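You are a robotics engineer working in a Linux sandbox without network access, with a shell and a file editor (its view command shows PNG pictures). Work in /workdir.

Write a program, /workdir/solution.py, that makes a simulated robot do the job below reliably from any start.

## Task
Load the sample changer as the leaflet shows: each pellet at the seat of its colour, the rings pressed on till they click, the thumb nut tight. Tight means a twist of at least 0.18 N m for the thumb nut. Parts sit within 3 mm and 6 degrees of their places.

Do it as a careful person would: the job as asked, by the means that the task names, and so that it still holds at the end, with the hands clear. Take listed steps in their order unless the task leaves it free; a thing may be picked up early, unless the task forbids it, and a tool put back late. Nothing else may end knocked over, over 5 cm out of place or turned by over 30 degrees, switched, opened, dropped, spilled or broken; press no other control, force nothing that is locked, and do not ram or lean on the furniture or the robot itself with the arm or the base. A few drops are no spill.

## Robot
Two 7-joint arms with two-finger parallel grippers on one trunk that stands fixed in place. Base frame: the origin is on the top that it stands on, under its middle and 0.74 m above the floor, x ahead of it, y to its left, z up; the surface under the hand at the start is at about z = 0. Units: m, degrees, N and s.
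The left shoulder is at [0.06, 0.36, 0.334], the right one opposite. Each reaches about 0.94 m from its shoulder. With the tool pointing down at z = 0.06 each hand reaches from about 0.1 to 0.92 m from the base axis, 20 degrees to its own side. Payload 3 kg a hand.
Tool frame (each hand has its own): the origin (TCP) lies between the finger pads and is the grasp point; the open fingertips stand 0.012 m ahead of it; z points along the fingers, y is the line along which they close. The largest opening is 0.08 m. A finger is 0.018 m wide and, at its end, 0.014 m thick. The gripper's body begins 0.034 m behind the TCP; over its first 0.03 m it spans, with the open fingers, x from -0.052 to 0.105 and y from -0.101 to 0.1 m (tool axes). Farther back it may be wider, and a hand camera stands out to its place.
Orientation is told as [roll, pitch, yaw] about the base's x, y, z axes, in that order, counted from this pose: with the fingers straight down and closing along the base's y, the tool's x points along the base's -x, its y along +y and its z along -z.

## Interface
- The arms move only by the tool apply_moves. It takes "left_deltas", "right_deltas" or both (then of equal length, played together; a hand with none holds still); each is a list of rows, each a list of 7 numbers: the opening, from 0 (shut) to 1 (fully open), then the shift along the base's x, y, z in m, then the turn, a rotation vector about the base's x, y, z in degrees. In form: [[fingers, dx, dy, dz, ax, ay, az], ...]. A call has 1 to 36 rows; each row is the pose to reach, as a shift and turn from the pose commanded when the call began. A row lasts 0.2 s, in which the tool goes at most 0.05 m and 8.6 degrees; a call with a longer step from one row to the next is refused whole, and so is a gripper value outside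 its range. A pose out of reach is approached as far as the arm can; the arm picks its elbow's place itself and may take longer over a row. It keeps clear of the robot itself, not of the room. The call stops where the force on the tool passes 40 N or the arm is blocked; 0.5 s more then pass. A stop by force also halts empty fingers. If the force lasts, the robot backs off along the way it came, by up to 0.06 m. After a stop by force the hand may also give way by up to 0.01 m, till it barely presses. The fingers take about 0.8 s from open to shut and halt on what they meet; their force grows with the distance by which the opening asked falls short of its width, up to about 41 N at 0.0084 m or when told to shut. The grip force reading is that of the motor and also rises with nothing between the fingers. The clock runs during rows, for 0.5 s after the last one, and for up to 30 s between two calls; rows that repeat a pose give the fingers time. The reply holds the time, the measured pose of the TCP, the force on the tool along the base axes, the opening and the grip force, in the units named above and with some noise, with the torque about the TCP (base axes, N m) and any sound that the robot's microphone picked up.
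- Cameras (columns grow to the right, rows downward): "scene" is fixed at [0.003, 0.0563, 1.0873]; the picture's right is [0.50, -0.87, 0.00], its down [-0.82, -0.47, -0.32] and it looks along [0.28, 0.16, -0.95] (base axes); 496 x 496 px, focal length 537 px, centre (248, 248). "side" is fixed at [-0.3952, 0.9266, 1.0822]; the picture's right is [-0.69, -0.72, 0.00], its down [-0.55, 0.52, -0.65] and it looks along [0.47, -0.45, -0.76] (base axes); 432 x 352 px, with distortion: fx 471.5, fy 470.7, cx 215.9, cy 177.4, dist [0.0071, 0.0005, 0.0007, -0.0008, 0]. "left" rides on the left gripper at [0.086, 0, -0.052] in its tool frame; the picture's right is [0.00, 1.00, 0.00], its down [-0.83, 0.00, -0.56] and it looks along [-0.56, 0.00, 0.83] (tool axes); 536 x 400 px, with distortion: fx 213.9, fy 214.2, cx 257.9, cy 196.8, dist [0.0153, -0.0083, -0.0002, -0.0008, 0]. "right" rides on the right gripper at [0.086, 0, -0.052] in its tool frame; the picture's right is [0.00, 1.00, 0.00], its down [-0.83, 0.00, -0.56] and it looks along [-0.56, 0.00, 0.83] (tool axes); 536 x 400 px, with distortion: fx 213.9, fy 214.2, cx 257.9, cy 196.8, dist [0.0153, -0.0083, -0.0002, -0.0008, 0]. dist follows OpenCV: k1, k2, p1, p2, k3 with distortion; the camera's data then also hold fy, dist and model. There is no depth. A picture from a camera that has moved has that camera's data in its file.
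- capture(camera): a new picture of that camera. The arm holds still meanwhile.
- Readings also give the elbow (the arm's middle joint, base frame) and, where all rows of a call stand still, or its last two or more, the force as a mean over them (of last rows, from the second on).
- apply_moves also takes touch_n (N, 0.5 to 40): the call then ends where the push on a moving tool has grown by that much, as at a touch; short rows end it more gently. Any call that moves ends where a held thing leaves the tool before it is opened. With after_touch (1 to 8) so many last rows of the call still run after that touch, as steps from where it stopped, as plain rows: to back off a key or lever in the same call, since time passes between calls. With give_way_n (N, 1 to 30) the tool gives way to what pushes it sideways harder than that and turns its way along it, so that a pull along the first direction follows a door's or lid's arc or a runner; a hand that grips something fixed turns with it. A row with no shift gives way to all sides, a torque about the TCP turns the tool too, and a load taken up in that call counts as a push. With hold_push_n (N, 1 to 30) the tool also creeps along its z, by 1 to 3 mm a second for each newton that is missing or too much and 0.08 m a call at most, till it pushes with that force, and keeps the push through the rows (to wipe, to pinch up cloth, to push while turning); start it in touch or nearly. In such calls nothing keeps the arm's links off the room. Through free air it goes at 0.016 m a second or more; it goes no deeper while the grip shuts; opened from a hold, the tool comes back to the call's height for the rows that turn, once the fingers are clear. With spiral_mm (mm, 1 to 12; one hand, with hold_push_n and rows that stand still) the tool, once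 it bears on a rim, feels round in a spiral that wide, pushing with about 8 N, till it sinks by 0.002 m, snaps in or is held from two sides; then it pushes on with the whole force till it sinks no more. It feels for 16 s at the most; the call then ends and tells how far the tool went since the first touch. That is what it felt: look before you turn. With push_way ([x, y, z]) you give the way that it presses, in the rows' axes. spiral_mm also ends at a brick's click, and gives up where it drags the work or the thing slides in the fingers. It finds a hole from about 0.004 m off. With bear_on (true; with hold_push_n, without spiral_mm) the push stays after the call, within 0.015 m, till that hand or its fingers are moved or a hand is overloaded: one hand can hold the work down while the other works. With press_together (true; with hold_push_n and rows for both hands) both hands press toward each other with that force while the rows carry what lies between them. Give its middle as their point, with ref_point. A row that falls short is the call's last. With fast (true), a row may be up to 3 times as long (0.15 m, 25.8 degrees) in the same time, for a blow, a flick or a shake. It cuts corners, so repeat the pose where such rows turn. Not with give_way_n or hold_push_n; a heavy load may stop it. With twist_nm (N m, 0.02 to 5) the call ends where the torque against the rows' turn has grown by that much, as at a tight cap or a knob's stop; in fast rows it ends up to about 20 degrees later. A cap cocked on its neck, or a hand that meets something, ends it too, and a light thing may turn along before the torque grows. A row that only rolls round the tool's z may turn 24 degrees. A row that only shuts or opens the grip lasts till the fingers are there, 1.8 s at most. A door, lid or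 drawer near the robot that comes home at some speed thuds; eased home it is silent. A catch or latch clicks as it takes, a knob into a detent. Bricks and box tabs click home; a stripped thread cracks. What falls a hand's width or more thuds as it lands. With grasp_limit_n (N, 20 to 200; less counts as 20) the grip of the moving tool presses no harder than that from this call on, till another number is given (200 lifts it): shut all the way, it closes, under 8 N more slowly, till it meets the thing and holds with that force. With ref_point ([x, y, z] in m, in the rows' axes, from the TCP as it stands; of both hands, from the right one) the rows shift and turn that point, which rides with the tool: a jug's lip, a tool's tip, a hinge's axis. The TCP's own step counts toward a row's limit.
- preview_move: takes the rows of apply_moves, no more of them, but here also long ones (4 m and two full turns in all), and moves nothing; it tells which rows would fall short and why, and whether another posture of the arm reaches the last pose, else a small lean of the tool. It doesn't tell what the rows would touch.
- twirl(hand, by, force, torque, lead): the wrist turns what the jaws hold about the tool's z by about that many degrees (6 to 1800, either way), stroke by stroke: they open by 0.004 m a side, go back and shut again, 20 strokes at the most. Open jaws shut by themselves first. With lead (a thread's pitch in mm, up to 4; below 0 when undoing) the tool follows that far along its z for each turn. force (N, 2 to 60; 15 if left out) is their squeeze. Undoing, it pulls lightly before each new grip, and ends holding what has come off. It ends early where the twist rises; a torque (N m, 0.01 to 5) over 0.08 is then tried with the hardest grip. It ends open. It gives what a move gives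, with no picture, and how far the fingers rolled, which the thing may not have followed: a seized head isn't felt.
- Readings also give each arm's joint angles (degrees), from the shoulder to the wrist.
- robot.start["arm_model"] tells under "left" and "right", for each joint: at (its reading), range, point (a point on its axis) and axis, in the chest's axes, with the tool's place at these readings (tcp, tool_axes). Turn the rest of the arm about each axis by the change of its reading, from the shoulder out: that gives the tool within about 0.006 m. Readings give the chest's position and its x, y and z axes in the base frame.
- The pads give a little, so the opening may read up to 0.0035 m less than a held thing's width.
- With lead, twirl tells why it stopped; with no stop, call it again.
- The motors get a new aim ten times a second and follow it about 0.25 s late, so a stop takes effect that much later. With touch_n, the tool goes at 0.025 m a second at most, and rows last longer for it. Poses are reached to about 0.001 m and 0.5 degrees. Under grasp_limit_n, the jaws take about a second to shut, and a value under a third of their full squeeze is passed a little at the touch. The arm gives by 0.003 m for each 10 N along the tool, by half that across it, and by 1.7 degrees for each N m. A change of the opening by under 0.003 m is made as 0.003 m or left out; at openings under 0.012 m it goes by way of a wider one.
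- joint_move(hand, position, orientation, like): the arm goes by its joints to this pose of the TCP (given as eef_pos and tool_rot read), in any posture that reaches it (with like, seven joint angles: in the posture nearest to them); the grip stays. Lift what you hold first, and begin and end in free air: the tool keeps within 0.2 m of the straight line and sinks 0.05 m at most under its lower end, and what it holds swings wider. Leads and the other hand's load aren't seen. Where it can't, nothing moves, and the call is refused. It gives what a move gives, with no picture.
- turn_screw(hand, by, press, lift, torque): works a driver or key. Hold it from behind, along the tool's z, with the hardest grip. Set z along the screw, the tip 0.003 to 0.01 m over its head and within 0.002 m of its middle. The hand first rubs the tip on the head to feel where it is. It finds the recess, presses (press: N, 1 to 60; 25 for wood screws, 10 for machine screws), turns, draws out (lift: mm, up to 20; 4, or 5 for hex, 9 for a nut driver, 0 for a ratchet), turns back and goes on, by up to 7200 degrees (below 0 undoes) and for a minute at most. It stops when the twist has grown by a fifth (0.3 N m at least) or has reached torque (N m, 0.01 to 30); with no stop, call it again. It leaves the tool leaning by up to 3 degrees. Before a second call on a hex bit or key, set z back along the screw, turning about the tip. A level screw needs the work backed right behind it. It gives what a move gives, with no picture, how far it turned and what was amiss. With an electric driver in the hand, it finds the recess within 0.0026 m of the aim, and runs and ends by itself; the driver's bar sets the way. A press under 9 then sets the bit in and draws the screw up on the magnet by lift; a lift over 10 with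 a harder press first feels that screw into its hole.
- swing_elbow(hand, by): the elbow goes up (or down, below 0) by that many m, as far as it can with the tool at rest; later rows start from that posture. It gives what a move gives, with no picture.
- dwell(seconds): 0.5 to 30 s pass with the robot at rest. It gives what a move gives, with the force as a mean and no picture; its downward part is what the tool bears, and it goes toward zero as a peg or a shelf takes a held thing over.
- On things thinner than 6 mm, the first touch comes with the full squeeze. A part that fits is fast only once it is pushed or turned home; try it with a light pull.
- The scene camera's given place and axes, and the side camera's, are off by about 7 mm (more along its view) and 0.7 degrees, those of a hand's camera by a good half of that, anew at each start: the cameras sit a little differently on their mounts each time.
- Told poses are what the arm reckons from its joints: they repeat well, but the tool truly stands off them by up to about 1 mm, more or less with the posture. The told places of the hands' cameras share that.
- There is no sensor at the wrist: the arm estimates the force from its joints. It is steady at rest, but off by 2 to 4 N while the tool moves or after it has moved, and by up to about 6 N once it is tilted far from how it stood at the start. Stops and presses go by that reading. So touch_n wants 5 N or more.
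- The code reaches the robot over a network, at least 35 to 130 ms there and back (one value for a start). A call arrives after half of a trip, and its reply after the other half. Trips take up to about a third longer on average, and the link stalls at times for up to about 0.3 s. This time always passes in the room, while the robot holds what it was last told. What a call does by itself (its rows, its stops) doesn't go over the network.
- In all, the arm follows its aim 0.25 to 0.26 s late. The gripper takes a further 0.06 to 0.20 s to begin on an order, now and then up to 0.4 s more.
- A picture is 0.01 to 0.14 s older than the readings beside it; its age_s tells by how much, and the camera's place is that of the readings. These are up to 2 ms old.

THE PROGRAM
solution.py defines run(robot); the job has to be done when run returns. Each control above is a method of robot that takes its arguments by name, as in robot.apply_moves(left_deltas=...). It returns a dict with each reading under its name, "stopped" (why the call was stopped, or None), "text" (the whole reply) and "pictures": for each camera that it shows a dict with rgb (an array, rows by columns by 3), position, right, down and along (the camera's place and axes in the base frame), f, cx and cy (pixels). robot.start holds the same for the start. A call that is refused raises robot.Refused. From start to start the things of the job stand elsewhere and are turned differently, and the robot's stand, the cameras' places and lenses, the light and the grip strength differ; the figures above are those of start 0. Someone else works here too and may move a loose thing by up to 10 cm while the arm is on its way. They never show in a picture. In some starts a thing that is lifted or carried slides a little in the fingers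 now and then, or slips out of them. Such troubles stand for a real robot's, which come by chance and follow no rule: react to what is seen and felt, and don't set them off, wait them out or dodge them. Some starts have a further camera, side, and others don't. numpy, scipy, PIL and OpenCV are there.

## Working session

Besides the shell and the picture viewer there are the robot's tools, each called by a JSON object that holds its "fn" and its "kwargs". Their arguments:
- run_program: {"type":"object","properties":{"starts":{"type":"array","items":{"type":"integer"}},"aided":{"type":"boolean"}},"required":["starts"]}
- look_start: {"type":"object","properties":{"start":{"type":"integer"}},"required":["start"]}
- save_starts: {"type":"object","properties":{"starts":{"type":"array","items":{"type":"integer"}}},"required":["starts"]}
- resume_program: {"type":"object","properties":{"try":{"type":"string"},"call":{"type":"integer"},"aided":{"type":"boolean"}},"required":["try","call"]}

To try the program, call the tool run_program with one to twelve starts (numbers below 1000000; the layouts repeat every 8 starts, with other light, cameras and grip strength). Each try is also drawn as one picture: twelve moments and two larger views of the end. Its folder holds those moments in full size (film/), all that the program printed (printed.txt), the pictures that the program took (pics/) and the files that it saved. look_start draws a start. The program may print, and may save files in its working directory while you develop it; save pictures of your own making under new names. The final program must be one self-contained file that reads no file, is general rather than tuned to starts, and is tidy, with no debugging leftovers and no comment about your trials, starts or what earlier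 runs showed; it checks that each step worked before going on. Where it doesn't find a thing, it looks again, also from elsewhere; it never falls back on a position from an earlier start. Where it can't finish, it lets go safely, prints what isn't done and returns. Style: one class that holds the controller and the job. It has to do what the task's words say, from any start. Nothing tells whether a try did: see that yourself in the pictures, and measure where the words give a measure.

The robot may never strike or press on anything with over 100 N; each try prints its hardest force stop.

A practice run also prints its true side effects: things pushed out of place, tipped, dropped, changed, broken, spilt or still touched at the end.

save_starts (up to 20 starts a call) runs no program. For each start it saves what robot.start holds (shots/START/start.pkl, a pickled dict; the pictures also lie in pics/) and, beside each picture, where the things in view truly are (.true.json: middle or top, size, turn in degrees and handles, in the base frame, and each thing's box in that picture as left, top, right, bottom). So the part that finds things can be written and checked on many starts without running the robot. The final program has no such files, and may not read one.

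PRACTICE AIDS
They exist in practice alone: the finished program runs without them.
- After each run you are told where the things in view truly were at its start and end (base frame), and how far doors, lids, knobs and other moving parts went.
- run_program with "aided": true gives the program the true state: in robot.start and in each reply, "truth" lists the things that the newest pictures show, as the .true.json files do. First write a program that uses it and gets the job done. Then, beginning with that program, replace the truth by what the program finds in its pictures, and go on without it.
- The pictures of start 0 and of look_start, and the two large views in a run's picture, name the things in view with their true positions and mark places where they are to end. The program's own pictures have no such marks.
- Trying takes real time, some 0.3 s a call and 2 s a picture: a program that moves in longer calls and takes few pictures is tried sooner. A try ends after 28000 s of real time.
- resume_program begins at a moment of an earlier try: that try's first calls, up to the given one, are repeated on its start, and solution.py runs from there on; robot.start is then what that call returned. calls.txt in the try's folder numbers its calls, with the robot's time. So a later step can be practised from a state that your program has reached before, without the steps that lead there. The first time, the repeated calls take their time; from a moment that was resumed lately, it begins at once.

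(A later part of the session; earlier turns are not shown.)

```bash
cd /workdir && sed -n 1,330p src/g_job.py
```

```text
    # ---------------------------------------------------------------- taking parts

    @staticmethod
    def sites_of(kind):
        return list(SEATS) if kind in ("cup", "pellet", "ring") else [STUD]

    def belongs(self, part, site):
        return part.kind != "pellet" or part.colour == self.changer.colours[site]

    def colour_at(self, kind, site):
        return self.changer.colours[site] if kind == "pellet" else None

    def place_of(self, kind, site):
        """Where the middle of a part's foot is to be."""
        pose = self.changer.pose
        return np.r_[(pose if site == STUD else self.seat_centres(pose)[site])[:2], SHAPES[kind].rest]

    def grips_for(self, kind):
        """The grips that a part can be taken with: the upright one first, last those with the pads' edges."""
        shape = SHAPES[kind]
        grips = [(0, 0, shape.grasp)]
        grips += [(degrees, 0, shape.grasp + 0.002) for degrees in (-15, 15, -30, 30, -45)]
        grips += [(30, 0.005, shape.grasp + 0.002), (-45, -0.005, shape.grasp + 0.002)]
        grips += [(degrees, 0.0135 * np.sign(degrees), max(shape.wall + 0.002, 0.0165))
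                  for degrees in (12, 19, 27, -47, -54)]
        return [np.r_[self.turn("y", np.radians(degrees)) @ [ahead, 0, -height], np.radians(degrees)]
                for degrees, ahead, height in grips]

    def off_centre(self, grip):
        """Whether the pads hold a part only with their edges."""
        return abs((grip[:3] @ self.turn("y", grip[3]))[0]) > 0.009

    def fit_to_place(self, kind, grip):
        """Whether a grip will do to put a part in its place; the nut takes an upright hand."""
        return not self.off_centre(grip) and (kind != "nut" or abs(grip[3]) < 0.05)

    def ways_to_take(self, arm, part, grip):
        opening = 2 * SHAPES[part.kind].radius + 0.014
        return self.approaches(arm, part.foot, grip, opening, PICK_RISE, Bag(kind=part.kind, grip=grip), part, True)

    def ways_to_place(self, arm, held, site, loaded=True):
        """The approaches to a site; for the nut, those are cheap that leave the hand room to turn."""
        shape = SHAPES[held.kind]
        rise = max(shape.entry + 0.03 - shape.rest, 0.045)
        ways = self.approaches(arm, self.place_of(held.kind, site), held.grip, 2 * shape.radius + 0.008, rise, held,
                               "nut")
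        if held.kind == "nut":
            rolls = (cdist(ways.top[:, :6], ways.top[:, :6]) < 1e-6).sum(1) / len(self.rolled(arm, arm.q[None]))
            ways.cost += 12 * (1 - rolls) + 4 * loaded * (1 - self.winding(arm, ways.top) / 3.2).clip(0)
        return ways

    def ways_on_to(self, arm, part, grip, site):
        """The ways to take a part, with the cost of going on from each to its site."""
        ways = self.ways_to_take(arm, part, grip)
        later = self.ways_to_place(arm, Bag(kind=part.kind, grip=grip), site)
        ways.cost += (self.distances(ways.top, later.top) + later.cost).min(1, initial=12)
        return ways

    def placing_costs(self, kind, site, grips):
        """Per arm and grip, what it costs to put a part at a site."""
        return np.array([[self.ways_to_place(arm, Bag(kind=kind, grip=grip), site).cost.min(initial=np.inf)
                          if self.fit_to_place(kind, grip) else np.inf for grip in grips]
                         for arm in self.arms.values()])

    def wanted_parts(self, kind, sites):
        """The known parts for these sites; searches the table while there is none."""
        for count in range(12):
            parts = [part for part in self.parts if part.kind == kind and any(self.belongs(part, s) for s in sites)]
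            if parts:
                return parts
            if count == 6:
                self.unseen[:] = 1
            self.take_stock(self.look_elsewhere())
        self.miss(kind, self.colour_at(kind, sites[0]), self.place_of(kind, STUD))
        self.unseen[:] = 1
        raise RuntimeError(f"no {kind} is to be seen standing on the table")

    def choose(self, kind, sites):
        """The arm, the part, the grip and the site that suit best for the next move.

        A part that one grip can't both take and place is set down on the way for another.
        """
        def costs_of(parts, sites, grips):
            take = np.array([[[self.ways_to_take(arm, part, grip).cost.min(initial=60) + 0.8 * (arm.pos[2] > 0.24)
                               + 30 * max(0.1 - part.score, 0) for grip in grips] for arm in arms] for part in parts])
            place = np.array([self.placing_costs(kind, site, grips) for site in sites])
            place = np.minimum(place, 7 + place.min((1, 2), keepdims=True)).clip(0, 60)
            return take[:, None] + place + [(index > 0) + index / 3 for index in range(len(grips))]

        parts, arms, grips = self.wanted_parts(kind, sites), list(self.arms.values()), self.grips_for(kind)
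        costs = costs_of(parts, sites, grips[:1])
        least = costs.min((2, 3)) + 200 * ~np.array([[self.belongs(part, site) for site in sites] for part in parts])
        i, j = min(zip(*linear_sum_assignment(least)), key=lambda pair: least[pair])
        costs = costs[i, j] if least[i, j] < 5.5 else costs_of([parts[i]], [sites[j]], grips)[0, 0]
        if costs.min() > 9 and self.make_room(parts[i]):
            return self.choose(kind, sites)
        if costs.min() >= 60:
            self.lose_track(parts[i])
            raise RuntimeError(f"no hand can get at the {kind}")
        arm, grip = np.unravel_index(costs.argmin(), costs.shape)
        return arms[arm], parts[i], grips[grip], sites[j]

    def tool_for(self, arm, grip, foot):
        """The pose of the tool, facing as it does now, in which a gripped part stands upright at a place."""
        rot = self.attitude(np.arctan2(-arm.rot[0, 1], arm.rot[1, 1]), -grip[3])
        return foot - rot @ TOOL_DOWN @ grip[:3], rot

    def lose_track(self, part):
        self.parts = [known for known in self.parts if known is not part]
        self.suspect(part.foot)

    def take(self, arm, part, grip, site):
        """Picks a part up; raises if it isn't where it was seen, or isn't caught."""
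        kind, shape = part.kind, SHAPES[part.kind]
        opening = 2 * shape.radius + 0.014
        for _ in range(3):
            planned = part.foot.copy()
            self.set_fingers(arm, opening)
            self.go(arm, self.ways_on_to(arm, part, grip, site))
            above = self.look(arm.name)
            self.take_stock(above)
            if part.kind != kind or not self.belongs(part, site):
                raise RuntimeError(f"what was taken for a {kind} is another part")
            found = self.match_part(above, kind, part.foot, 9)
            if not found or found.score < 0:
                self.lose_track(part)
                raise RuntimeError(f"the {kind} isn't where it was seen")
            part.foot, _ = self.locate(above, kind, found.foot, 0.0056)
            if np.linalg.norm(part.foot - planned) < 0.008:
                break
        pos, rot = self.tool_for(arm, grip, part.foot)
        top, start = pos - PICK_RISE * rot[:, 2], arm.q
        if not self.come_down(arm, pos, rot):
            self.shun(arm, start)
            self.reach(arm, top)
            raise RuntimeError(f"the fingers didn't get round the {kind}")
        foot, support = self.locate(self.close_up(self.look(arm.name)), kind, part.foot, 0.0048)
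        if support > 0.25:
            self.set_fingers(arm, 0)
        if abs(arm.width - 2 * shape.radius + 0.001) > 0.004:
            self.shun(arm, start)
            self.set_fingers(arm, opening)
            self.reach(arm, top)
            raise RuntimeError(f"the {kind} wasn't caught")
        offset = ((foot if support > 0.4 else part.foot) - arm.pos) @ arm.rot @ TOOL_DOWN
        self.parts = [known for known in self.parts if known is not part]
        arm.held = Bag(kind=kind, colour=part.colour, grip=np.r_[offset * [1, 0, 1], grip[3]], width=2 * shape.radius,
                       site=site, tries=0, stray=None)
        self.reach(arm, top, within=0.005, step=0.015)

    # ---------------------------------------------------------------- putting parts in place

    def sight_grip(self, arm, view):
        grip, support = self.measure_grip(view, arm.held)
        if support > 0.35:
            arm.held.grip = grip
        return support > 0.35

    def let_go(self, arm, rise):
        """Opens the fingers a little and draws them straight up."""
        held, arm.held = arm.held, None
        self.set_fingers(arm, held.width + 0.008)
        self.reach(arm, arm.pos + rise * UP, within=0.004, step=0.015)

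    def footing(self, held):
        """The grip by which a held part is set on the table: as upright as the hand can, with the fingers clear."""
        lean = np.clip(held.grip[3], *LEANS) if held.stray else held.grip[3]
        up = self.turn("y", lean) @ UP
        middle = self.held_points(held.grip, SHAPES[held.kind].height / 2 * UP[None])[0]
        tilt = np.pi / 2 if held.stray and held.stray.by_faces else abs(held.grip[3] - lean)
        height = max(self.middle_height(held.kind, tilt), LOWEST_TCP - 0.002 + middle @ up)
        return np.r_[middle - height * up, lean]

    def set_aside(self, arm):
        """Stands the held part on a free spot, where it can be taken with the grip that suits its site best."""
        held, shape = arm.held, SHAPES[arm.held.kind]
        grips = self.grips_for(held.kind)
        costs = self.placing_costs(held.kind, held.site, grips) + np.arange(len(grips))
        taker, grip = np.unravel_index(costs.argmin(), costs.shape)
        taker, grip = self.arms[HANDS[taker]], grips[grip]
        size = COVER_RADIUS if held.kind == "cover" else shape.radius
        home = np.r_[self.changer.pose[:2] - self.slid[:2], PLATE_RADIUS, 0]
        columns, spots = np.vstack([self.columns(), home]), self.cells * [1, 1, 0]
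        room = np.minimum((cdist(spots[:, :2], columns[:, :2]) - columns[:, 2]).min(1) - 0.02,
                          cdist(spots, spots[~self.bare]).min(1, initial=1)) - size
        spots = spots[(room > 0.025) & self.on_table(spots, size + 0.06)]
        handy = sum(abs(np.linalg.norm((spots - each.shoulder)[:, :2], axis=1) - 0.42) for each in (arm, taker))
        for spot in spots[np.argsort(handy + 0.4 * np.linalg.norm(spots - arm.pos, axis=1))][:120:3]:
            part = Bag(kind=held.kind, colour=held.colour, foot=spot, score=0.2, missed=0, error=0.003)
            ways = self.approaches(arm, spot, self.footing(held), held.width + 0.008, PICK_RISE, held)
            if ways.cost.min(initial=9) < 4 and self.ways_to_take(taker, part, grip).cost.min(initial=9) < 3.5:
                break
        else:
            raise RuntimeError(f"there is no free spot for the {held.kind}")
        self.go(arm, ways)
        view = self.look(arm.name)
        if not held.stray:
            self.sight_grip(arm, view)
        self.take_stock(view)
        if any(np.linalg.norm((known.foot - spot)[:2]) < size + 0.04 for known in self.parts):
            raise RuntimeError("the free spot is taken")
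        pos, rot = self.tool_for(arm, self.footing(held), spot)
        self.reach(arm, pos + 0.012 * UP, rot, touch_n=TOUCH_FORCE)
        self.move(arm, pos - 0.005 * UP, step=0.0015, touch_n=TOUCH_FORCE)
        self.let_go(arm, PICK_RISE)
        if held.stray:
            self.miss(held.kind, held.colour, spot)
        else:
            self.parts.append(part)

    def line_up(self, arm, site):
        """Brings the held part over its site and measures both; tells whether this arm can put it there."""
        held = arm.held
        for _ in range(4):
            ways = self.ways_to_place(arm, held, site)
            if not len(ways.cost) or not self.fit_to_place(held.kind, held.grip):
                return False
            planned, lean = self.place_of(held.kind, site), held.grip[3]
            self.go(arm, ways)
            view = self.look(arm.name)
            if not self.sight_grip(arm, view):
                self.shun(arm, arm.q)
                return False
            if not self.follow_changer(view):
                self.search_changer(arm)
            elif np.linalg.norm(self.place_of(held.kind, site) - planned) < 0.005 and abs(held.grip[3] - lean) < 0.06:
                return True
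        raise RuntimeError("the changer isn't where it was seen")

    def lower(self, arm, pos, depth):
        """Lowers the held part till the tool is within depth of a place; feels for the way in if it stops short."""
        for _ in range(3):
            if arm.pos[2] > pos[2] + 0.018:
                if not self.move(arm, arm.pos - 0.011 * UP, step=0.0012, touch_n=TOUCH_FORCE)["stopped"]:
                    self.move(arm, np.r_[arm.pos[:2], pos[2] + 0.004], step=0.004, touch_n=TOUCH_FORCE)
            if arm.pos[2] < pos[2] + 0.018:
                self.move(arm, np.r_[arm.pos[:2], pos[2] - 0.004], step=0.0012, touch_n=TOUCH_FORCE)
            if arm.pos[2] < pos[2] + depth:
                return True
            self.move(arm, hold_push_n=10, spiral_mm=3, push_way=[0, 0, -1])
            if arm.pos[2] < pos[2] + depth:
                return True
        return False

    def come_down(self, arm, pos, rot):
        """Brings the tool down to a place by touch, and makes up on the last stretch for its drift to the side."""
        short = pos + (0.012 * UP if arm.held else -0.028 * rot[:, 2])
        if not self.reach(arm, short, rot, within=0.003, touch_n=TOUCH_FORCE):
            return False
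        stopped = self.move(arm, pos + 0.3 * (arm.pos - short), step=0.003, touch_n=TOUCH_FORCE)["stopped"]
        return np.linalg.norm(arm.pos - pos) < (0.002 if stopped else 0.003)

    def place(self, arm):
        """Puts the held part in its place, or aside for another grip."""
        held, shape = arm.held, SHAPES[arm.held.kind]
        held.tries += 1
        if held.stray or held.tries > 3 or not self.line_up(arm, held.site):
            return self.set_aside(arm)
        pos, rot = self.tool_for(arm, held.grip, self.place_of(held.kind, held.site))
        top, start, clicks = arm.pos.copy(), arm.q, self.clicks
        entry = pos + (shape.entry - shape.rest) * UP
        if not self.come_down(arm, entry + 0.003 * UP, rot):
            self.shun(arm, start)
            self.reach(arm, top)
            raise RuntimeError(f"the {held.kind} didn't get down to its place")
        if held.kind == "nut":
            home = self.start_thread(arm, entry)
        else:
            home = self.lower(arm, pos, 0.0045 if held.kind == "ring" else 0.002)
        if not home and self.clicks == clicks:
            self.reach(arm, np.r_[arm.pos[:2], top[2]], step=0.01)
            raise RuntimeError(f"the {held.kind} didn't go home")
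        if held.kind == "ring" and self.clicks == clicks:
            self.push(arm)
        self.let_go(arm, top[2] - arm.pos[2])
        self.sites[held.site].append(held.kind)
        self.inspect(self.look(arm.name), held.kind, held.site)
        if held.kind == "ring" and self.clicks == clicks:
            self.press_ring(held.site)

    def push(self, arm):
        """Presses down with the force that a ring needs to click, and eases off again."""
        self.move(arm, arm.pos - 0.02 * UP, step=0.0015, touch_n=SNAP_FORCE)
        self.move(arm, arm.pos + 0.002 * UP)

    def press_ring(self, site):
        """Presses a ring that lies on its cup home with the fingertips."""
        shape, clicks = SHAPES["ring"], self.clicks
        grip = np.array([0, 0, -shape.height - 0.012, 0])
        for _ in range(3):
            place = self.place_of("ring", site)
            arm, ways = self.cheapest({name: self.approaches(arm, place + 0.008 * UP, grip, 0.022, 0.04)
                                       for name, arm in self.arms.items()})
            self.set_fingers(arm, 0.022)
            self.go(arm, ways)
            top = arm.pos.copy()
            self.follow_changer(self.look(arm.name))
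            pos, rot = self.tool_for(arm, grip, self.place_of("ring", site))
            self.come_down(arm, pos + 0.007 * UP, rot)
            self.push(arm)
            self.reach(arm, top, step=0.015)
            if self.clicks > clicks or self.inspect(self.look(arm.name), "ring", site)[2] < place[2] + 0.001:
                return
        self.sites[site].remove("ring")
        raise RuntimeError("a ring doesn't click")

    def start_thread(self, arm, entry):
        """Sets the nut on the stud and gives it a first turn under a light push; tells whether it took."""
        self.move(arm, np.r_[arm.pos[:2], entry[2] - 0.006], step=0.001, touch_n=6)
        if abs(arm.pos[2] - entry[2] + 0.001) > 0.0025:
            return False
        axis = arm.rot @ TOOL_DOWN @ arm.held.grip[:3] * [1, 1, 0]
        turn = self.turn("z", -min(self.winding(arm, arm.q[None])[0] - 0.15, 3.0))
        self.move(arm, rot=turn @ arm.rot, hold_push_n=5, ref_point=axis.tolist())
        return True

    @staticmethod
    def winding(arm, q):
        """How far the last joint can still turn the tool clockwise, seen from above."""
        return q[:, 6] - arm.low[6] if arm.name == "left" else arm.high[6] - q[:, 6]

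    def tighten(self):
        """Runs the nut down till it resists twice in a row while it sits on the cover's hub."""
        shape, grip = SHAPES["nut"], self.grips_for("nut")[0]
        opening, twist, resisted = 2 * shape.radius + 0.012, LEAST_TWIST, 0
        ways = {name: self.ways_to_place(arm, Bag(kind="nut", grip=grip), STUD, loaded=False)
                for name, arm in self.arms.items()}
        arm = min(self.arms.values(), key=lambda arm: ways[arm.name].cost.min(initial=np.inf) + 8 * arm.pos[2])
        self.set_fingers(arm, opening)
```

```bash
cd /workdir && sed -n 330,640p src/g_job.py
```

```text
        self.set_fingers(arm, opening)
        self.go(arm, ways[arm.name])
        top = arm.pos.copy()
        foot = self.inspect(self.look(arm.name), "nut", STUD)
        pos, rot = self.tool_for(arm, grip, np.r_[self.changer.pose[:2], foot[2]])
        if self.come_down(arm, pos, rot):
            self.set_fingers(arm, 0)
            twist = np.clip(TWIST_PER_SQUEEZE * arm.squeeze, LEAST_TWIST, MOST_TWIST)
            turns = (foot[2] - shape.rest) / THREAD_PITCH
            while turns > -2.5 and resisted < 2:
                by = 30 if resisted else 360 if turns > 1.5 else 120
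                reply = self.read(self.robot.twirl(hand=arm.name, by=by, force=15, torque=float(twist),
                                                   lead=THREAD_PITCH * 1000))
                arm.fingers = arm.width / FULL_OPENING
                resisted = resisted + 1 if "twist" in str(reply["stopped"]) else 0
                turns -= max(reply.get("fingers rolled", by), 20) / 360
                pos[2] = shape.rest + shape.grasp + max(turns, 0) * THREAD_PITCH
                if np.linalg.norm(arm.pos - pos) > 0.0015:
                    self.move(arm, pos, self.tool_for(arm, grip, foot)[1], touch_n=TOUCH_FORCE)
        self.set_fingers(arm, opening)
        self.reach(arm, np.r_[arm.pos[:2], top[2]], step=0.015)
        self.tight = resisted == 2 and self.inspect(self.look(arm.name), "nut", STUD)[2] < shape.rest + 0.002
        if not self.tight:
            raise RuntimeError("the nut isn't tight yet")

    def shows(self, view, kind, site):
        """Where a view shows the foot of a part that is in its place, or None."""
        place = self.place_of(kind, site)
        rises = np.arange(0, 0.0101 if kind == "nut" else 0.0041, 0.002)
        foot, support = max((self.fit_part([view], kind, place + rise * UP, (0.0005, 0.0005, 0.002))
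                             for rise in rises), key=lambda fit: fit[1])
        right = kind != "pellet" or self.colour_of(view, kind, foot) == self.changer.colours[site]
        return foot if support > 0.35 and right and np.linalg.norm((foot - place)[:2]) < 0.0025 else None

    def inspect(self, view, kind, site):
        """Where the foot of a part that was put in place shows; raises if further views don't show it either."""
        views = [view]
        while True:
            self.follow_changer(views[-1])
            foot = self.shows(views[-1], kind, site)
            if foot is not None:
                return foot
            if len(views) == 3:
                break
            views.append(self.look_at(self.changer.pose, views))
        self.sites[site].remove(kind)
        self.miss(kind, self.colour_at(kind, site), self.place_of(kind, site))
        raise RuntimeError(f"the {kind} doesn't show in its place")

    # ---------------------------------------------------------------- getting a lost part back

    def track_down(self, lost):
        """How a lost part lies, and the views that show it: looks closely where it was lost, then all over."""
        place, views = lost.place, []
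        for _ in range(16):
            view = self.look_elsewhere() if place is None else self.look_at(place, views)
            self.follow_changer(view)
            self.unseen *= 1 - self.chances(view)
            views.append(self.unexplained(view))
            views[-1].guesses = self.guess_lies(views[-1], lost)
            stray = self.find_stray(views, lost.kind) if place is None or len(views) > 1 else None
            if stray and (place is None or np.linalg.norm(stray.lie[:2] - place[:2]) > 0.05):
                place, views = stray.lie[:3], views[-1:] * (place is not None)
            elif stray and (len(views) == 3 or stray.score > SHAPES[lost.kind].least + 0.15):
                return stray, views
            elif place is None or len(views) == 3:
                if place is not None and place is not lost.place:
                    lost.duds = np.vstack([lost.duds, place])
                place, views = None, []
        self.missing.pop(0)
        raise RuntimeError(f"the lost {lost.kind} isn't to be seen")

    def recover(self):
        """Deals with a lost part as it lies: in a place of its own, upright on the table, or any other way."""
        lost = self.missing[0]
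        kind, (stray, views) = lost.kind, self.track_down(lost)
        sites = [site for site in self.open_sites(kind) if self.belongs(lost, site)]
        foot = stray.lie[:3] - SHAPES[kind].height / 2 * stray.axis
        if stray.tilt < 0.25 and foot[2] < CARD_TOP + 0.003:
            self.missing.pop(0)
            return self.parts.append(Bag(kind=kind, colour=lost.colour, foot=foot, score=0.2, missed=0, error=0.001))
        for site in sites if stray.tilt < 0.12 else []:
            miss = foot - self.place_of(kind, site)
            if np.linalg.norm(miss[:2]) < 0.0025 and miss[2] < {"ring": 0.006, "nut": 0.011}.get(kind, 0.002):
                self.missing.pop(0)
                self.sites[site].append(kind)
                self.inspect(views[-1].whole, kind, site)
                return self.press_ring(site) if kind == "ring" else None
        self.rescue(lost, stray, views, (sites or self.sites_of(kind))[0])

    def holds_for(self, stray):
        """How a stray part can be held: round its wall, with its top toward an axis, or else by its two faces."""
        shape = SHAPES[stray.kind]
        holds = [Bag(axis=axis, width=2 * shape.radius, by_faces=False,
                     offset=axis * (shape.grasp - shape.height / 2) * (axis[2] > -0.4))
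                 for axis in [stray.axis] + [-stray.axis] * (stray.kind in EITHER_WAY_UP)]
        holds.append(Bag(axis=stray.axis, width=shape.height, by_faces=True, offset=0.6 * shape.radius * UP))
        for hold in holds:
            hold.offset[2] = max(hold.offset[2], stray.base + LOWEST_TCP - stray.lie[2])
        return holds

    def ways_to_stray(self, arm, stray, hold):
        """The approaches that suit a hold; those are cheap after which the part can be stood upright."""
        found = []
        for lean in (LEANS[0], -0.7, -0.35, 0.0, 0.27, LEANS[1]):
            ways = self.approaches(arm, stray.lie[:3] + hold.offset, np.r_[0, 0, 0, lean], hold.width + 0.011,
                                   PICK_RISE, slant=True)
            ahead, across, up = (hold.axis @ self.tool_pose(arm, ways.bottom)[1] @ TOOL_DOWN).T
            askew = np.hypot(ahead, up) if hold.by_faces else abs(across)
            beyond = 2.2 if hold.by_faces else abs(np.arctan2(ahead, up) - np.arctan2(ahead, up).clip(*LEANS))
            ways.cost += 12 * askew + 8 * beyond + 2 * abs(lean)
            found.append([each[askew < 0.3] for each in (ways.top, ways.bottom, ways.cost)])
        top, bottom, cost = map(np.concatenate, zip(*found))
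        return Bag(top=top, bottom=bottom, cost=cost)

    def rescue(self, lost, stray, views, site):
        """Picks up a part that lies on the changer or has fallen over."""
        kind = lost.kind
        plans = [(hold, *self.cheapest({name: self.ways_to_stray(arm, stray, hold) for name, arm in self.arms.items()}))
                 for hold in self.holds_for(stray)]
        hold, arm, ways = min(plans, key=lambda plan: plan[2].cost.min(initial=np.inf))
        self.set_fingers(arm, hold.width + 0.011)
        self.go(arm, ways)
        top, start = arm.pos.copy(), arm.q
        lost.place = self.settle_on(views + [self.unexplained(self.look(arm.name))], kind, stray.lie).lie[:3]
        arrived = self.come_down(arm, lost.place + hold.offset, arm.rot)
        if arrived:
            self.set_fingers(arm, 0)
        if abs(arm.width - hold.width + 0.001) > 0.004:
            if arrived and stray.score < SHAPES[kind].least:
                lost.duds = np.vstack([lost.duds, lost.place])
            self.shun(arm, start)
            self.set_fingers(arm, hold.width + 0.011)
            self.reach(arm, top)
            raise RuntimeError(f"the stray {kind} wasn't caught")
        middle, axis = (each @ arm.rot @ TOOL_DOWN for each in (lost.place - arm.pos, hold.axis))
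        lean = 0.0 if hold.by_faces else np.arctan2(axis[0], axis[2])
        grip = np.r_[middle * [1, 0, 1] - self.turn("y", lean) @ UP * SHAPES[kind].height / 2, lean]
        self.missing.pop(0)
        arm.held = Bag(kind=kind, colour=lost.colour, grip=grip, width=hold.width, site=site, tries=0, stray=hold)
        self.reach(arm, top, within=0.005, step=0.015)

    def review(self):
        """Makes sure that a part which fell near the changer knocked no cup or pellet out of its place."""
        sites = [site for site in SEATS if self.sites[site] and "ring" not in self.sites[site]]
        view = self.look_at(self.changer.pose) if sites else None
        for site in sites:
            self.inspect(view, self.sites[site][-1], site)
        self.disturbed = False

    # ---------------------------------------------------------------- making room

    def taking_cost(self, part, grips):
        return min(self.ways_to_take(arm, part, grip).cost.min(initial=60)
                   for arm in self.arms.values() for grip in grips)

    def ways_to_slide(self, shift):
        """The arm and its approaches to the stud with which the changer can be slid by a shift, or None."""
        centre = np.r_[self.changer.pose[:2], 0]
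        way = centre + np.outer(np.linspace(0.3, 1, 4), shift)
        columns = self.loose_columns()
        local = (way - self.leaflet.foot) @ self.leaflet.axes
        if ((cdist(way[:, :2], columns[:, :2]) < columns[:, 2] + PLATE_RADIUS + 0.006).any()
                or ((local[:, 0] > -0.12) & (abs(local[:, 1]) < LEAFLET_SIZE[0] / 2 + 0.12)).any()
                or self.under_robot(way[-1] + self.circle(PLATE_RADIUS + 0.01, 0)[0]).any()
                or not self.on_table(way[-1], PLATE_RADIUS)):
            return None
        options = {}
        for name, arm in self.arms.items():
            ways = self.approaches(arm, centre, STUD_GRIP, STUD_OPENING, PICK_RISE)
            if len(ways.top):
                end = self.follow(arm, ways.bottom, shift)
                spare = self.gaps(arm, end, STUD_OPENING, working=True)[0]
                ways.cost += np.where((spare > 0.005) & (self.leeway(arm, end) > 0.06), self.strain(arm, end), 99)
            options[name] = ways
        arm, ways = self.cheapest(options)
        good = ways.cost < 20
        return (arm, Bag(top=ways.top[good], bottom=ways.bottom[good], cost=ways.cost[good])) if good.any() else None

    def make_room(self, part):
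        """Slides the changer away from a part that it hems in, if that helps; tells whether it did."""
        home, grips = self.changer.pose, self.grips_for(part.kind)
        away = np.r_[home[:2] - part.foot[:2], 0]
        if np.linalg.norm(away) > 0.24 or self.slid.any():
            return False
        best, least = None, self.taking_cost(part, grips) - 2
        for length in (0.045, 0.075, 0.105):
            for angle in np.radians([0, -25, 25, -50, 50, -75, 75]):
                shift = self.turn("z", angle) @ away * length / np.linalg.norm(away)
                if 30 * length < least and self.ways_to_slide(shift):
                    self.changer.pose = home + np.r_[shift, 0]
                    cost = self.taking_cost(part, grips) + 30 * length
                    self.changer.pose = home
                    if cost < least - 0.5:
                        best, least = shift, cost
        if best is not None:
            self.hemmed = part
            self.slide_changer(best)
        return best is not None

    def slide_changer(self, shift):
        """Takes the changer by its stud and slides it along the table."""
        plan = self.ways_to_slide(shift)
        if plan is None:
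            raise RuntimeError("the changer has no room to slide")
        arm, ways = plan
        self.set_fingers(arm, STUD_OPENING)
        self.go(arm, ways)
        view, planned = self.look(arm.name), self.changer.pose
        self.take_stock(view)
        if not self.follow_changer(view):
            self.search_changer(arm)
        if np.linalg.norm((self.changer.pose - planned)[:2]) > 0.01 or not self.ways_to_slide(shift):
            raise RuntimeError("things aren't where they were seen")
        pos, rot = self.tool_for(arm, STUD_GRIP, np.r_[self.changer.pose[:2], 0])
        if self.come_down(arm, pos, rot):
            self.set_fingers(arm, 0)
            start = arm.pos.copy()
            if arm.width > 0.004:
                self.move(arm, start + shift, step=0.004, touch_n=SLIDE_FORCE)
            self.set_fingers(arm, STUD_OPENING)
            gone = (arm.pos - start) * [1, 1, 0]
            self.slid, self.changer.pose = self.slid + gone, self.changer.pose + np.r_[gone, 0]
        self.reach(arm, arm.pos + PICK_RISE * UP, within=0.004, step=0.015)
        if not self.follow_changer(self.look(arm.name)):
            self.search_changer(arm)

    def slide_back(self):
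        """Returns the changer to where it stood, as far as there is room."""
        for share in (1, 0.8, 0.6):
            if self.ways_to_slide(-share * self.slid):
                self.slide_changer(-share * self.slid)
                if share == 1 and np.linalg.norm(self.slid) > 0.015:
                    raise RuntimeError("the changer isn't back in its place")
                break
        self.slid = np.zeros(3)

    # ---------------------------------------------------------------- the job

    def open_sites(self, kind):
        return [site for site in self.sites_of(kind) if kind not in self.sites[site]]

    def advance(self):
        """Takes the next move: first what a setback calls for, then the first open step of the leaflet."""
        if self.changer is None:
            return self.survey()
        for arm in self.arms.values():
            if not arm.calibrated:
                return self.calibrate_hand(arm)
            if arm.held:
                return self.place(arm)
        if self.missing:
            return self.recover()
        if self.disturbed:
            return self.review()
        if self.slid.any() and not any(part is self.hemmed for part in self.parts):
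            return self.slide_back()
        for kind in SHAPES:
            if self.open_sites(kind):
                return self.take(*self.choose(kind, self.open_sites(kind)))
        return self.tighten()

    def attempt(self, action, *arguments):
        """Runs an action; reports a setback instead of raising it, and tells whether there was none."""
        try:
            action(*arguments)
        except (RuntimeError, ValueError, self.robot.Refused) as setback:
            print(f"Setback: {setback}.")
            return False
        return True

    def lay_down(self, arm):
        """Lowers a held part where it is till it touches something, and lets go of it."""
        top = arm.pos[2]
        self.move(arm, np.r_[arm.pos[:2], LOWEST_TCP - 0.005], step=0.01, touch_n=TOUCH_FORCE)
        self.let_go(arm, top - arm.pos[2])

    def stand_clear(self, arm):
        q = self.free_stations(arm, 0.26)
        if not self.travel(arm, q, self.strain(arm, q)):
            self.move(arm, arm.pos + 0.05 * UP, touch_n=TOUCH_FORCE)

    def withdraw(self):
        """Puts down what a hand still holds and takes the hands well clear of the table."""
        for arm in self.arms.values():
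            for action in (self.set_aside, self.set_aside, self.lay_down):
                if arm.held:
                    self.attempt(action, arm)
            if arm.pos[2] < 0.24 and self.changer is not None:
                self.attempt(self.stand_clear, arm)

    def run(self):
        """Works on till the nut is tight, or till too many moves in a row have put no further part in place."""
        most = fruitless = 0
        while not self.tight and fruitless < PATIENCE:
            fruitless += 1 if self.attempt(self.advance) else 3
            if sum(map(len, self.sites)) > most:
                most, fruitless = most + 1, 0
        if self.slid.any() and not any(arm.held for arm in self.arms.values()):
            self.attempt(self.slide_back)
        self.withdraw()
        if self.tight:
            print("The sample changer is loaded and the thumb nut is tight.")
        else:
            undone = [f"{len(self.open_sites(kind))} x {kind}" for kind in SHAPES if self.open_sites(kind)]
            print(f"Giving up. Not done: {', '.join(undone + ['tightening the nut'])}.")


def run(robot):
    SampleChangerJob(robot).run()
```

```bash
cd /workdir && cat devtail.py mis.py m4.py p1.py build.py lg.sh
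```

```text
# ======== development harness ========
import pickle as _pk, time as _tm, traceback as _tb, os as _os
np.set_printoptions(suppress=True, linewidth=250, precision=4)
_LOG = [None]
def _w(*a):
    if _LOG[0]: print(*a, file=_LOG[0], flush=True)
def _f(x, d=0):
    if isinstance(x, Bag):
        if hasattr(x, 'shoulder'): return x.name
        if hasattr(x, 'image'): return 'view%s' % getattr(x, 'n', '')
        if hasattr(x, 'top'): return 'ways(%d,%s)' % (len(x.cost), np.round(x.cost.min(initial=99), 1))
        return '{' + ' '.join('%s=%s' % (k, _f(v)) for k, v in vars(x).items()) + '}'
    if isinstance(x, np.ndarray): return str(np.round(x, 4)).replace('\n', '') if x.size < 11 else 'arr%s' % (x.shape,)
    if isinstance(x, (list, tuple)): return '(' + ', '.join(_f(v) for v in x[:7]) + ')'
    if isinstance(x, (float, np.floating)): return '%.4g' % x
    return str(x)[:200]
class _Rec:
    def __init__(s, robot):
        s.r = robot; s.start = robot.start; s.Refused = robot.Refused; s.n = 0; s.pics = 0
        s.f = open('rec.pkl', 'wb') if type(robot).__name__ != 'Replay' else None
        s.dump('start', {}, robot.start)
    def dump(s, name, kw, o):
        if s.f is None: return
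        if isinstance(o, dict):
            o = dict(o); o['pictures'] = {k: dict(p, rgb=cv2.imencode('.png', p['rgb'])[1]) for k, p in o.get('pictures', {}).items()}
        _pk.dump((name, kw, o), s.f); s.f.flush()
    def __getattr__(s, name):
        def call(**kw):
            s.n += 1; t = _tm.time()
            try: o = getattr(s.r, name)(**kw)
            except s.Refused as e:
                s.dump(name, kw, str(e)); _w('   #%d %s REFUSED %s' % (s.n, name, e)); raise
            s.dump(name, kw, o)
            h = kw.get('hand') or ('left' if 'left_deltas' in kw else 'right' if 'right_deltas' in kw else None)
            if h:
                rows = kw.get(h + '_deltas')
                a = ('n%d g%.2f d%s' % (len(rows), rows[-1][0], np.round(np.array(rows[-1][1:4]) * 1e3, 1)) if rows else
                     'dq%s' % np.round(np.array(o[h + '_joint angles']) - kw['like']).astype(int) if 'like' in kw else '')
                opt = {k: v for k, v in kw.items() if k not in ('hand', h + '_deltas', 'like', 'position', 'orientation')}
                ex = {k: v for k, v in o.items() if not k.startswith(('left_', 'right_', 'chest')) and k not in ('text', 'time', 'pictures', 'stopped', 'truth') and 'allow' not in k}
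                _w('   #%d t%.0f r%.1f %s %s %s %s -> %s %s F%s w%.4f %s %s' % (s.n, o['time'], _tm.time() - t, name[:5], h[0], a, opt or '',
                   np.round(np.array(o[h + '_eef_pos']) * 1e3, 1), np.array(o[h + '_tool_rot']), np.array(o[h + '_ft_force']), o[h + '_gripper_width'], 'STOP ' + str(o['stopped']) if o['stopped'] else '', ex or ''))
            return o
        return call
def _wrap(name, enter=False):
    fn = getattr(SampleChangerJob, name, None)
    if fn is None: return
    def g(self, *a, **k):
        t = _tm.process_time()
        if enter: _w('>', name, _f(a))
        try: r = fn(self, *a, **k)
        except RuntimeError as e:
            _w('!', name, e); raise
        if name == 'look': r.n = self.robot.n; return r
        if name == 'take_stock':
            _w(' =', name, _f(a), a[0].name, {k: sum(p.kind == k for p in self.parts) for k in SHAPES}); return r
        if name == 'survey':
            _w(' = table', _f(self.table), 'leaflet', _f(self.leaflet), 'changer', _f(self.changer))
            for p in self.parts: _w('     ', _f(p))
        if name == 'calibrate': _w('     cal', _f(a[0].calibration))
        if name == 'route' and r is not None: return r
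        if not enter or r is not None: _w(' =', name, '' if enter else _f(a[:2]), '->', _f(r) if name != 'route' else r and len(r), 'cpu%.1f' % (_tm.process_time() - t))
        return r
    setattr(SampleChangerJob, name, g)
for _n in 'survey take place set_aside calibrate_hand tighten press_ring search_changer make_way look_elsewhere look_at make_room slide_changer slide_back recover rescue review lay_down'.split(): _wrap(_n, True)
for _n in 'look take_stock choose fit_part fit_changer measure_grip calibrate route inspect find_stray'.split(): _wrap(_n)
_attempt = SampleChangerJob.attempt
def _att(self, action, *a):
    def act(*a):
        try: action(*a)
        except ValueError: _w(_tb.format_exc()); raise
    return _attempt(self, act, *a)
SampleChangerJob.attempt = _att
_choose = SampleChangerJob.choose
def _saving(self, *a):
    if self.robot.f is not None:
        _pk.dump({k: v for k, v in vars(self).items() if k not in ('robot', 'survey', 'place')}, open('state%d.pkl' % self.robot.n, 'wb'))
        _w('state', self.robot.n)
    return _choose(self, *a)
SampleChangerJob.choose = _saving
_spot = SampleChangerJob.spot_changer
def _quiet(self, *a, **k):
    f, _LOG[0] = _LOG[0], None
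    try: return _spot(self, *a, **k)
    finally: _LOG[0] = f
SampleChangerJob.spot_changer = _quiet
def run(robot):
    _LOG[0] = open('log.txt', 'w'); t = _tm.time()
    rec = _Rec(robot)
    try:
        if RESUME:
            job = SampleChangerJob.__new__(SampleChangerJob); job.missing = []; job.disturbed = False; job.hemmed = None; job.slid = np.zeros(3); vars(job).update(_pk.load(open(RESUME, 'rb'))); job.robot = rec
            job.survey = lambda: None
        else:
            job = SampleChangerJob(rec)
        globals().get('mischief', SampleChangerJob.run)(job)
    except BaseException:
        _w(_tb.format_exc()); print(_tb.format_exc()[-600:])
    print('calls', rec.n, 'real %.0f cpu %.0f' % (_tm.time() - t, _tm.process_time()))

def _drop(J, kind, gi, pitch, z, where, rng):
    """takes a part of a kind and lets it fall"""
    grip = J.grips_for(kind)[gi]
    opts = [(J.ways_to_take(a, p, grip).cost.min(initial=60), i, n) for i, p in enumerate(J.parts) if p.kind == kind for n, a in J.arms.items()]
    _, i, n = min(opts); arm, part = J.arms[n], J.parts[i]
    site = [s for s in J.sites_of(kind) if J.belongs(part, s)][0]
    J.take(arm, part, grip, site)
    if where is None:
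        cols = np.vstack([J.columns()] + [[[*m[:2], .03, 0]] for m in _DROPPED]); sp = J.cells * [1, 1, 0]
        room = np.minimum((cdist(sp[:, :2], cols[:, :2]) - cols[:, 2]).min(1), cdist(sp, sp[~J.bare]).min(1))
        sp = sp[(room > .065) & J.on_table(sp, .17)]
        sp = sp[np.argsort(abs(np.linalg.norm((sp - arm.shoulder)[:, :2], axis=1) - .42) + .3 * np.linalg.norm(sp - arm.pos, axis=1))][:90:3]
    else:
        sp = [np.r_[where(J)[:2], 0]]
    for spot in sp:
        tools = [J.attitude(y, np.radians(pitch)) for y in np.radians(np.arange(0, 360, 20))]
        q = np.vstack([J.postures(arm, spot + (z + .04) * UP - (t @ TOOL_DOWN @ grip[:3]) * [1, 1, 0], t, .4) for t in tools])
        ways = J.descents(arm, q, -.04 * UP, .06, arm.held)
        if ways.cost.min(initial=9) < 5: break
    J.go(arm, ways); top = arm.pos.copy()
    J.move(arm, arm.pos - .04 * UP, step=.005, touch_n=6)
    held, arm.held = arm.held, None
    J.set_fingers(arm, .07); J.reach(arm, top + .02 * UP)
    _DROPPED.append(spot)
    return held, spot
_DROPPED = []
def _seat(i, dx=0, dy=0): return lambda J: J.place_of('cup', i) + [dx, dy, 0]
def _mid(dx=0, dy=0): return lambda J: J.place_of('nut', 5) + [dx, dy, 0]
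def _cases(J, plan):
    rng = np.random.default_rng(1)
    for p in plan:
        try:
            held, spot = _drop(J, *p, rng)
            views, ns = [], []
            for k in range(3):
                views.append(J.look_at(spot, views)); ns.append(J.robot.n)
            J.follow_changer(views[-1])
            _pk.dump({k: v for k, v in vars(J).items() if k not in ('robot', 'survey', 'place')}, open('state%d.pkl' % ns[0], 'wb'))
            _w('case', held.kind, held.colour, *ns, *np.round(spot[:2], 3))
        except (RuntimeError, ValueError) as e:
            print(p[:4], e)
            for a in J.arms.values():
                if a.held: J.persist(lambda: J.set_aside(a), lambda: not a.held, 3)
def _settle(J, n=24):
    for _ in range(n):
        if not (J.missing or J.disturbed or any(a.held for a in J.arms.values())): return
        _pk.dump({k: v for k, v in vars(J).items() if k not in ('robot', 'survey', 'place')}, open('state%d.pkl' % J.robot.n, 'wb')); _w('state', J.robot.n)
        J.attempt(J.advance)
def mischief(J):
    plan = {k: list(v) for k, v in PLAN.items()}
    place = J.place
    def falling(arm):
        h = arm.held
        if h.stray or not plan.get(h.kind) or not J.line_up(arm, h.site): return place(arm)
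        dx, dy, dz = plan[h.kind].pop(0)
        out = (J.place_of(h.kind, h.site) - np.r_[J.changer.pose[:2], 0]) * [1, 1, 0] + [1e-6, 0, 0]; out /= np.linalg.norm(out)
        J.reach(arm, arm.pos + dx * out + dy * np.cross(UP, out) + dz * UP)
        arm.held = None; J.set_fingers(arm, 2 * SHAPES[h.kind].radius + .02); J.miss(h.kind, h.colour, arm.pos)
        _w('! DROP', h.kind, dx, dy, dz)
        _pk.dump({k: v for k, v in vars(J).items() if k not in ('robot', 'survey', 'place')}, open('state%d.pkl' % J.robot.n, 'wb')); _w('state', J.robot.n)
    J.place = falling
    J.run()
PLAN = dict(ring=[(-.03,.02,.03)], spacer=[(.008,0,0),(0,0,0)], cover=[(.01,0,0),(0,0,0)], nut=[(.01,0,0),(0,0,0)])
import sys,os
ORDER=['a_head','a_const','a_init','b_kin','c_view','d_find','d_stray','e_plan','f_move','g_job']
def source(): return ''.join(open(f'/workdir/src/{n}.py').read() for n in ORDER if os.path.exists(f'/workdir/src/{n}.py'))
if __name__=='__main__':
    s=source()
    if sys.argv[1:2]==['dev']:
        s+='\nRESUME=%r\n'%(os.path.abspath(sys.argv[2]) if len(sys.argv)>2 else None)+open('/workdir/devtail.py').read()
        for f in sys.argv[3:]: s+=open(f).read()
    compile(s,'solution.py','exec')
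    open('/workdir/solution.py','w').write(s)
#!/bin/bash
grep -E "^(!|> (re|se|ta|pl|pr|ti|sl|la|make_r)| = find_stray|Traceback|[A-Z][a-z]+Error)" runs/$1*/log.txt | sed -E 's/\(\(view.*-> //; s/lie=\[ *([^ ]+ +[^ ]+ +[^ ]+)[^]]*\]/\1/; s/^(> (rescue|take)) .*/\1/; s/ cpu.*//; s/kind=//; s/(\.[0-9]{3})[0-9]+/\1/g; s/ +/ /g; s/= find_stray//' | cut -c1-140 | tr '\n' '|' | sed 's/|> recover/\n> recover/g' | head -${2:-14}
```

```bash
cd /workdir && ls runs | tail -12 && grep -n -E "STOP|^!|^> rescue" runs/032*/log.txt | cut -c1-260 | head -24; grep -n -i "40\|force" runs/032*/calls.txt | head -5; grep -c . runs/032*/log.txt
```

```text
021_start115
022_start2
023_start110
024_start110
025_start104
026_start104
027_start104
028_start104
029_start104
030_start104
031_start104
032_start104
22:> rescue ({kind=ring colour=black place=[0.2181 0.2032 0.1051] duds=[]}, {kind=ring lie=[ 0.2395  0.2259  0.0516 -1.2233  0.9769  0.0379] axis=[0.605  0.7962 0.0054] tilt=1.565 base=0.03054 score=0.75}, (view4, view8, view14), 2)
35:   #27 t872 r2.4 apply r n12 g0.00 d[ -0.2   0.3 -17.6] {'touch_n': 8} -> [219.9  30.7  33.9] [ -0.3   0.1 137.7] F[ 0.9 -0.5 -0.5] w0.0158 STOP stopped in row 10 (right hand): the force on the tool changed by as much as was asked; the commanded pose now li
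57:> rescue ({kind=ring colour=black place=[0.22 0.03 0.  ] duds=[]}, {kind=ring lie=[ 0.2162  0.0328  0.0212 -1.086   1.1309  0.1055] axis=[0.6733 0.7394 0.0039] tilt=1.567 base=0.0001475 score=0.8343}, (view33, view37, view42), 2)
70:   #56 t936 r2.2 apply r n12 g0.00 d[  0.4  -0.1 -16.8] {'touch_n': 8} -> [220.6  29.5  16.1] [ 0.1 54.1 59.9] F[-3.  -1.1 -2. ] w0.0411 STOP stopped in row 12 (right hand): the force on the tool changed by as much as was asked; the commanded pose now lies 
124:! DROP ring -0.03 0.02 0.03
146:> rescue ({kind=ring colour=black place=[0.2381 0.2121 0.1349] duds=[]}, {kind=ring lie=[ 0.2609  0.2446  0.0512 -1.4455 -0.6075  0.0761] axis=[-0.4316  0.9021  0.0033] tilt=1.567 base=0.03021 score=0.6901}, (view93, view97, view101), 2)
157:   #113 t1074 r1.3 apply l n10 g0.35 d[ -0.4   0.2 -27.6] {'touch_n': 8} -> [261.2 244.8  73.6] [-0.4  0.  32.7] F[-0.1  1.1  5.4] w0.0278 STOP stopped in row 9 (left hand): the force on the tool changed by as much as was asked; the commanded pose now lies
160:! rescue the stray ring wasn't caught
161:! recover the stray ring wasn't caught
185:> rescue ({kind=ring colour=black place=[0.2608 0.2447 0.0511] duds=[]}, {kind=ring lie=[0.2614 0.245  0.0519 1.4531 0.6108 0.076 ] axis=[ 0.4317 -0.902  -0.0049] tilt=1.576 base=0.03084 score=0.8314}, (view125, view132), 2)
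196:   #144 t1156 r1.4 apply l n10 g0.35 d[ -0.3   0.  -28.5] {'touch_n': 8} -> [261.7 245.6  73.7] [   0.3   -0.2 -149.2] F[ 1.  -2.   4.4] w0.0278 STOP stopped in row 9 (left hand): the force on the tool changed by as much as was asked; the commanded pose no
199:! rescue the stray ring wasn't caught
200:! recover the stray ring wasn't caught
228:> rescue ({kind=ring colour=black place=[0.2613 0.2451 0.0519] duds=[]}, {kind=ring lie=[ 0.2611  0.2446  0.0515 -1.4472 -0.6098  0.0784] axis=[-0.4338  0.901   0.0009] tilt=1.57 base=0.03045 score=0.7024}, (view155, view159, view165), 2)
236:   #174 t1255 r1.5 apply l n10 g0.35 d[-12.4  -4.5 -24.8] {'touch_n': 8} -> [267.6 246.9  76.1] [  -0.1  -28.8 -159.9] F[ 0.1 -2.   4.1] w0.0278 STOP stopped in row 8 (left hand): the force on the tool changed by as much as was asked; the commanded pose no
239:! rescue the stray ring wasn't caught
240:! recover the stray ring wasn't caught
267:> rescue ({kind=ring colour=black place=[0.2611 0.2446 0.0514] duds=[]}, {kind=ring lie=[0.2613 0.245  0.0516 1.4529 0.6098 0.076 ] axis=[ 0.4312 -0.9022 -0.0044] tilt=1.575 base=0.03059 score=0.8222}, (view183, view194), 2)
275:   #203 t1335 r1.8 apply l n10 g0.35 d[-19.4 -11.7 -16.2] {'touch_n': 8} -> [270.5 250.4  73.4] [ 0.  53.9 30. ] F[-1.5 -0.2  3.1] w0.0278 STOP stopped in row 8 (left hand): the force on the tool changed by as much as was asked; the commanded pose now lies
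278:! rescue the stray ring wasn't caught
279:! recover the stray ring wasn't caught
300:> rescue ({kind=ring colour=black place=[0.2615 0.2449 0.052 ] duds=[]}, {kind=ring lie=[0.2609 0.2447 0.0507 1.4455 0.6129 0.0804] axis=[ 0.4369 -0.8995  0.0013] tilt=1.57 base=0.02972 score=0.8496}, (view212, view219), 2)
313:   #233 t1417 r1.8 apply l n10 g0.35 d[ -0.2   0.1 -28.2] {'touch_n': 8} -> [261.4 246.1  73.5] [-0.2 -0.1 20.5] F[-0.1 -0.1  7.2] w0.0278 STOP stopped in row 9 (left hand): the force on the tool changed by as much as was asked; the commanded pose now lies
316:! rescue the stray ring wasn't caught
40:40 62.7 s capture
140:140 219.2 s apply_moves
240:240 359.6 s joint_move
271:271 400.3 s joint_move
272:272 401.3 s dwell
939
```

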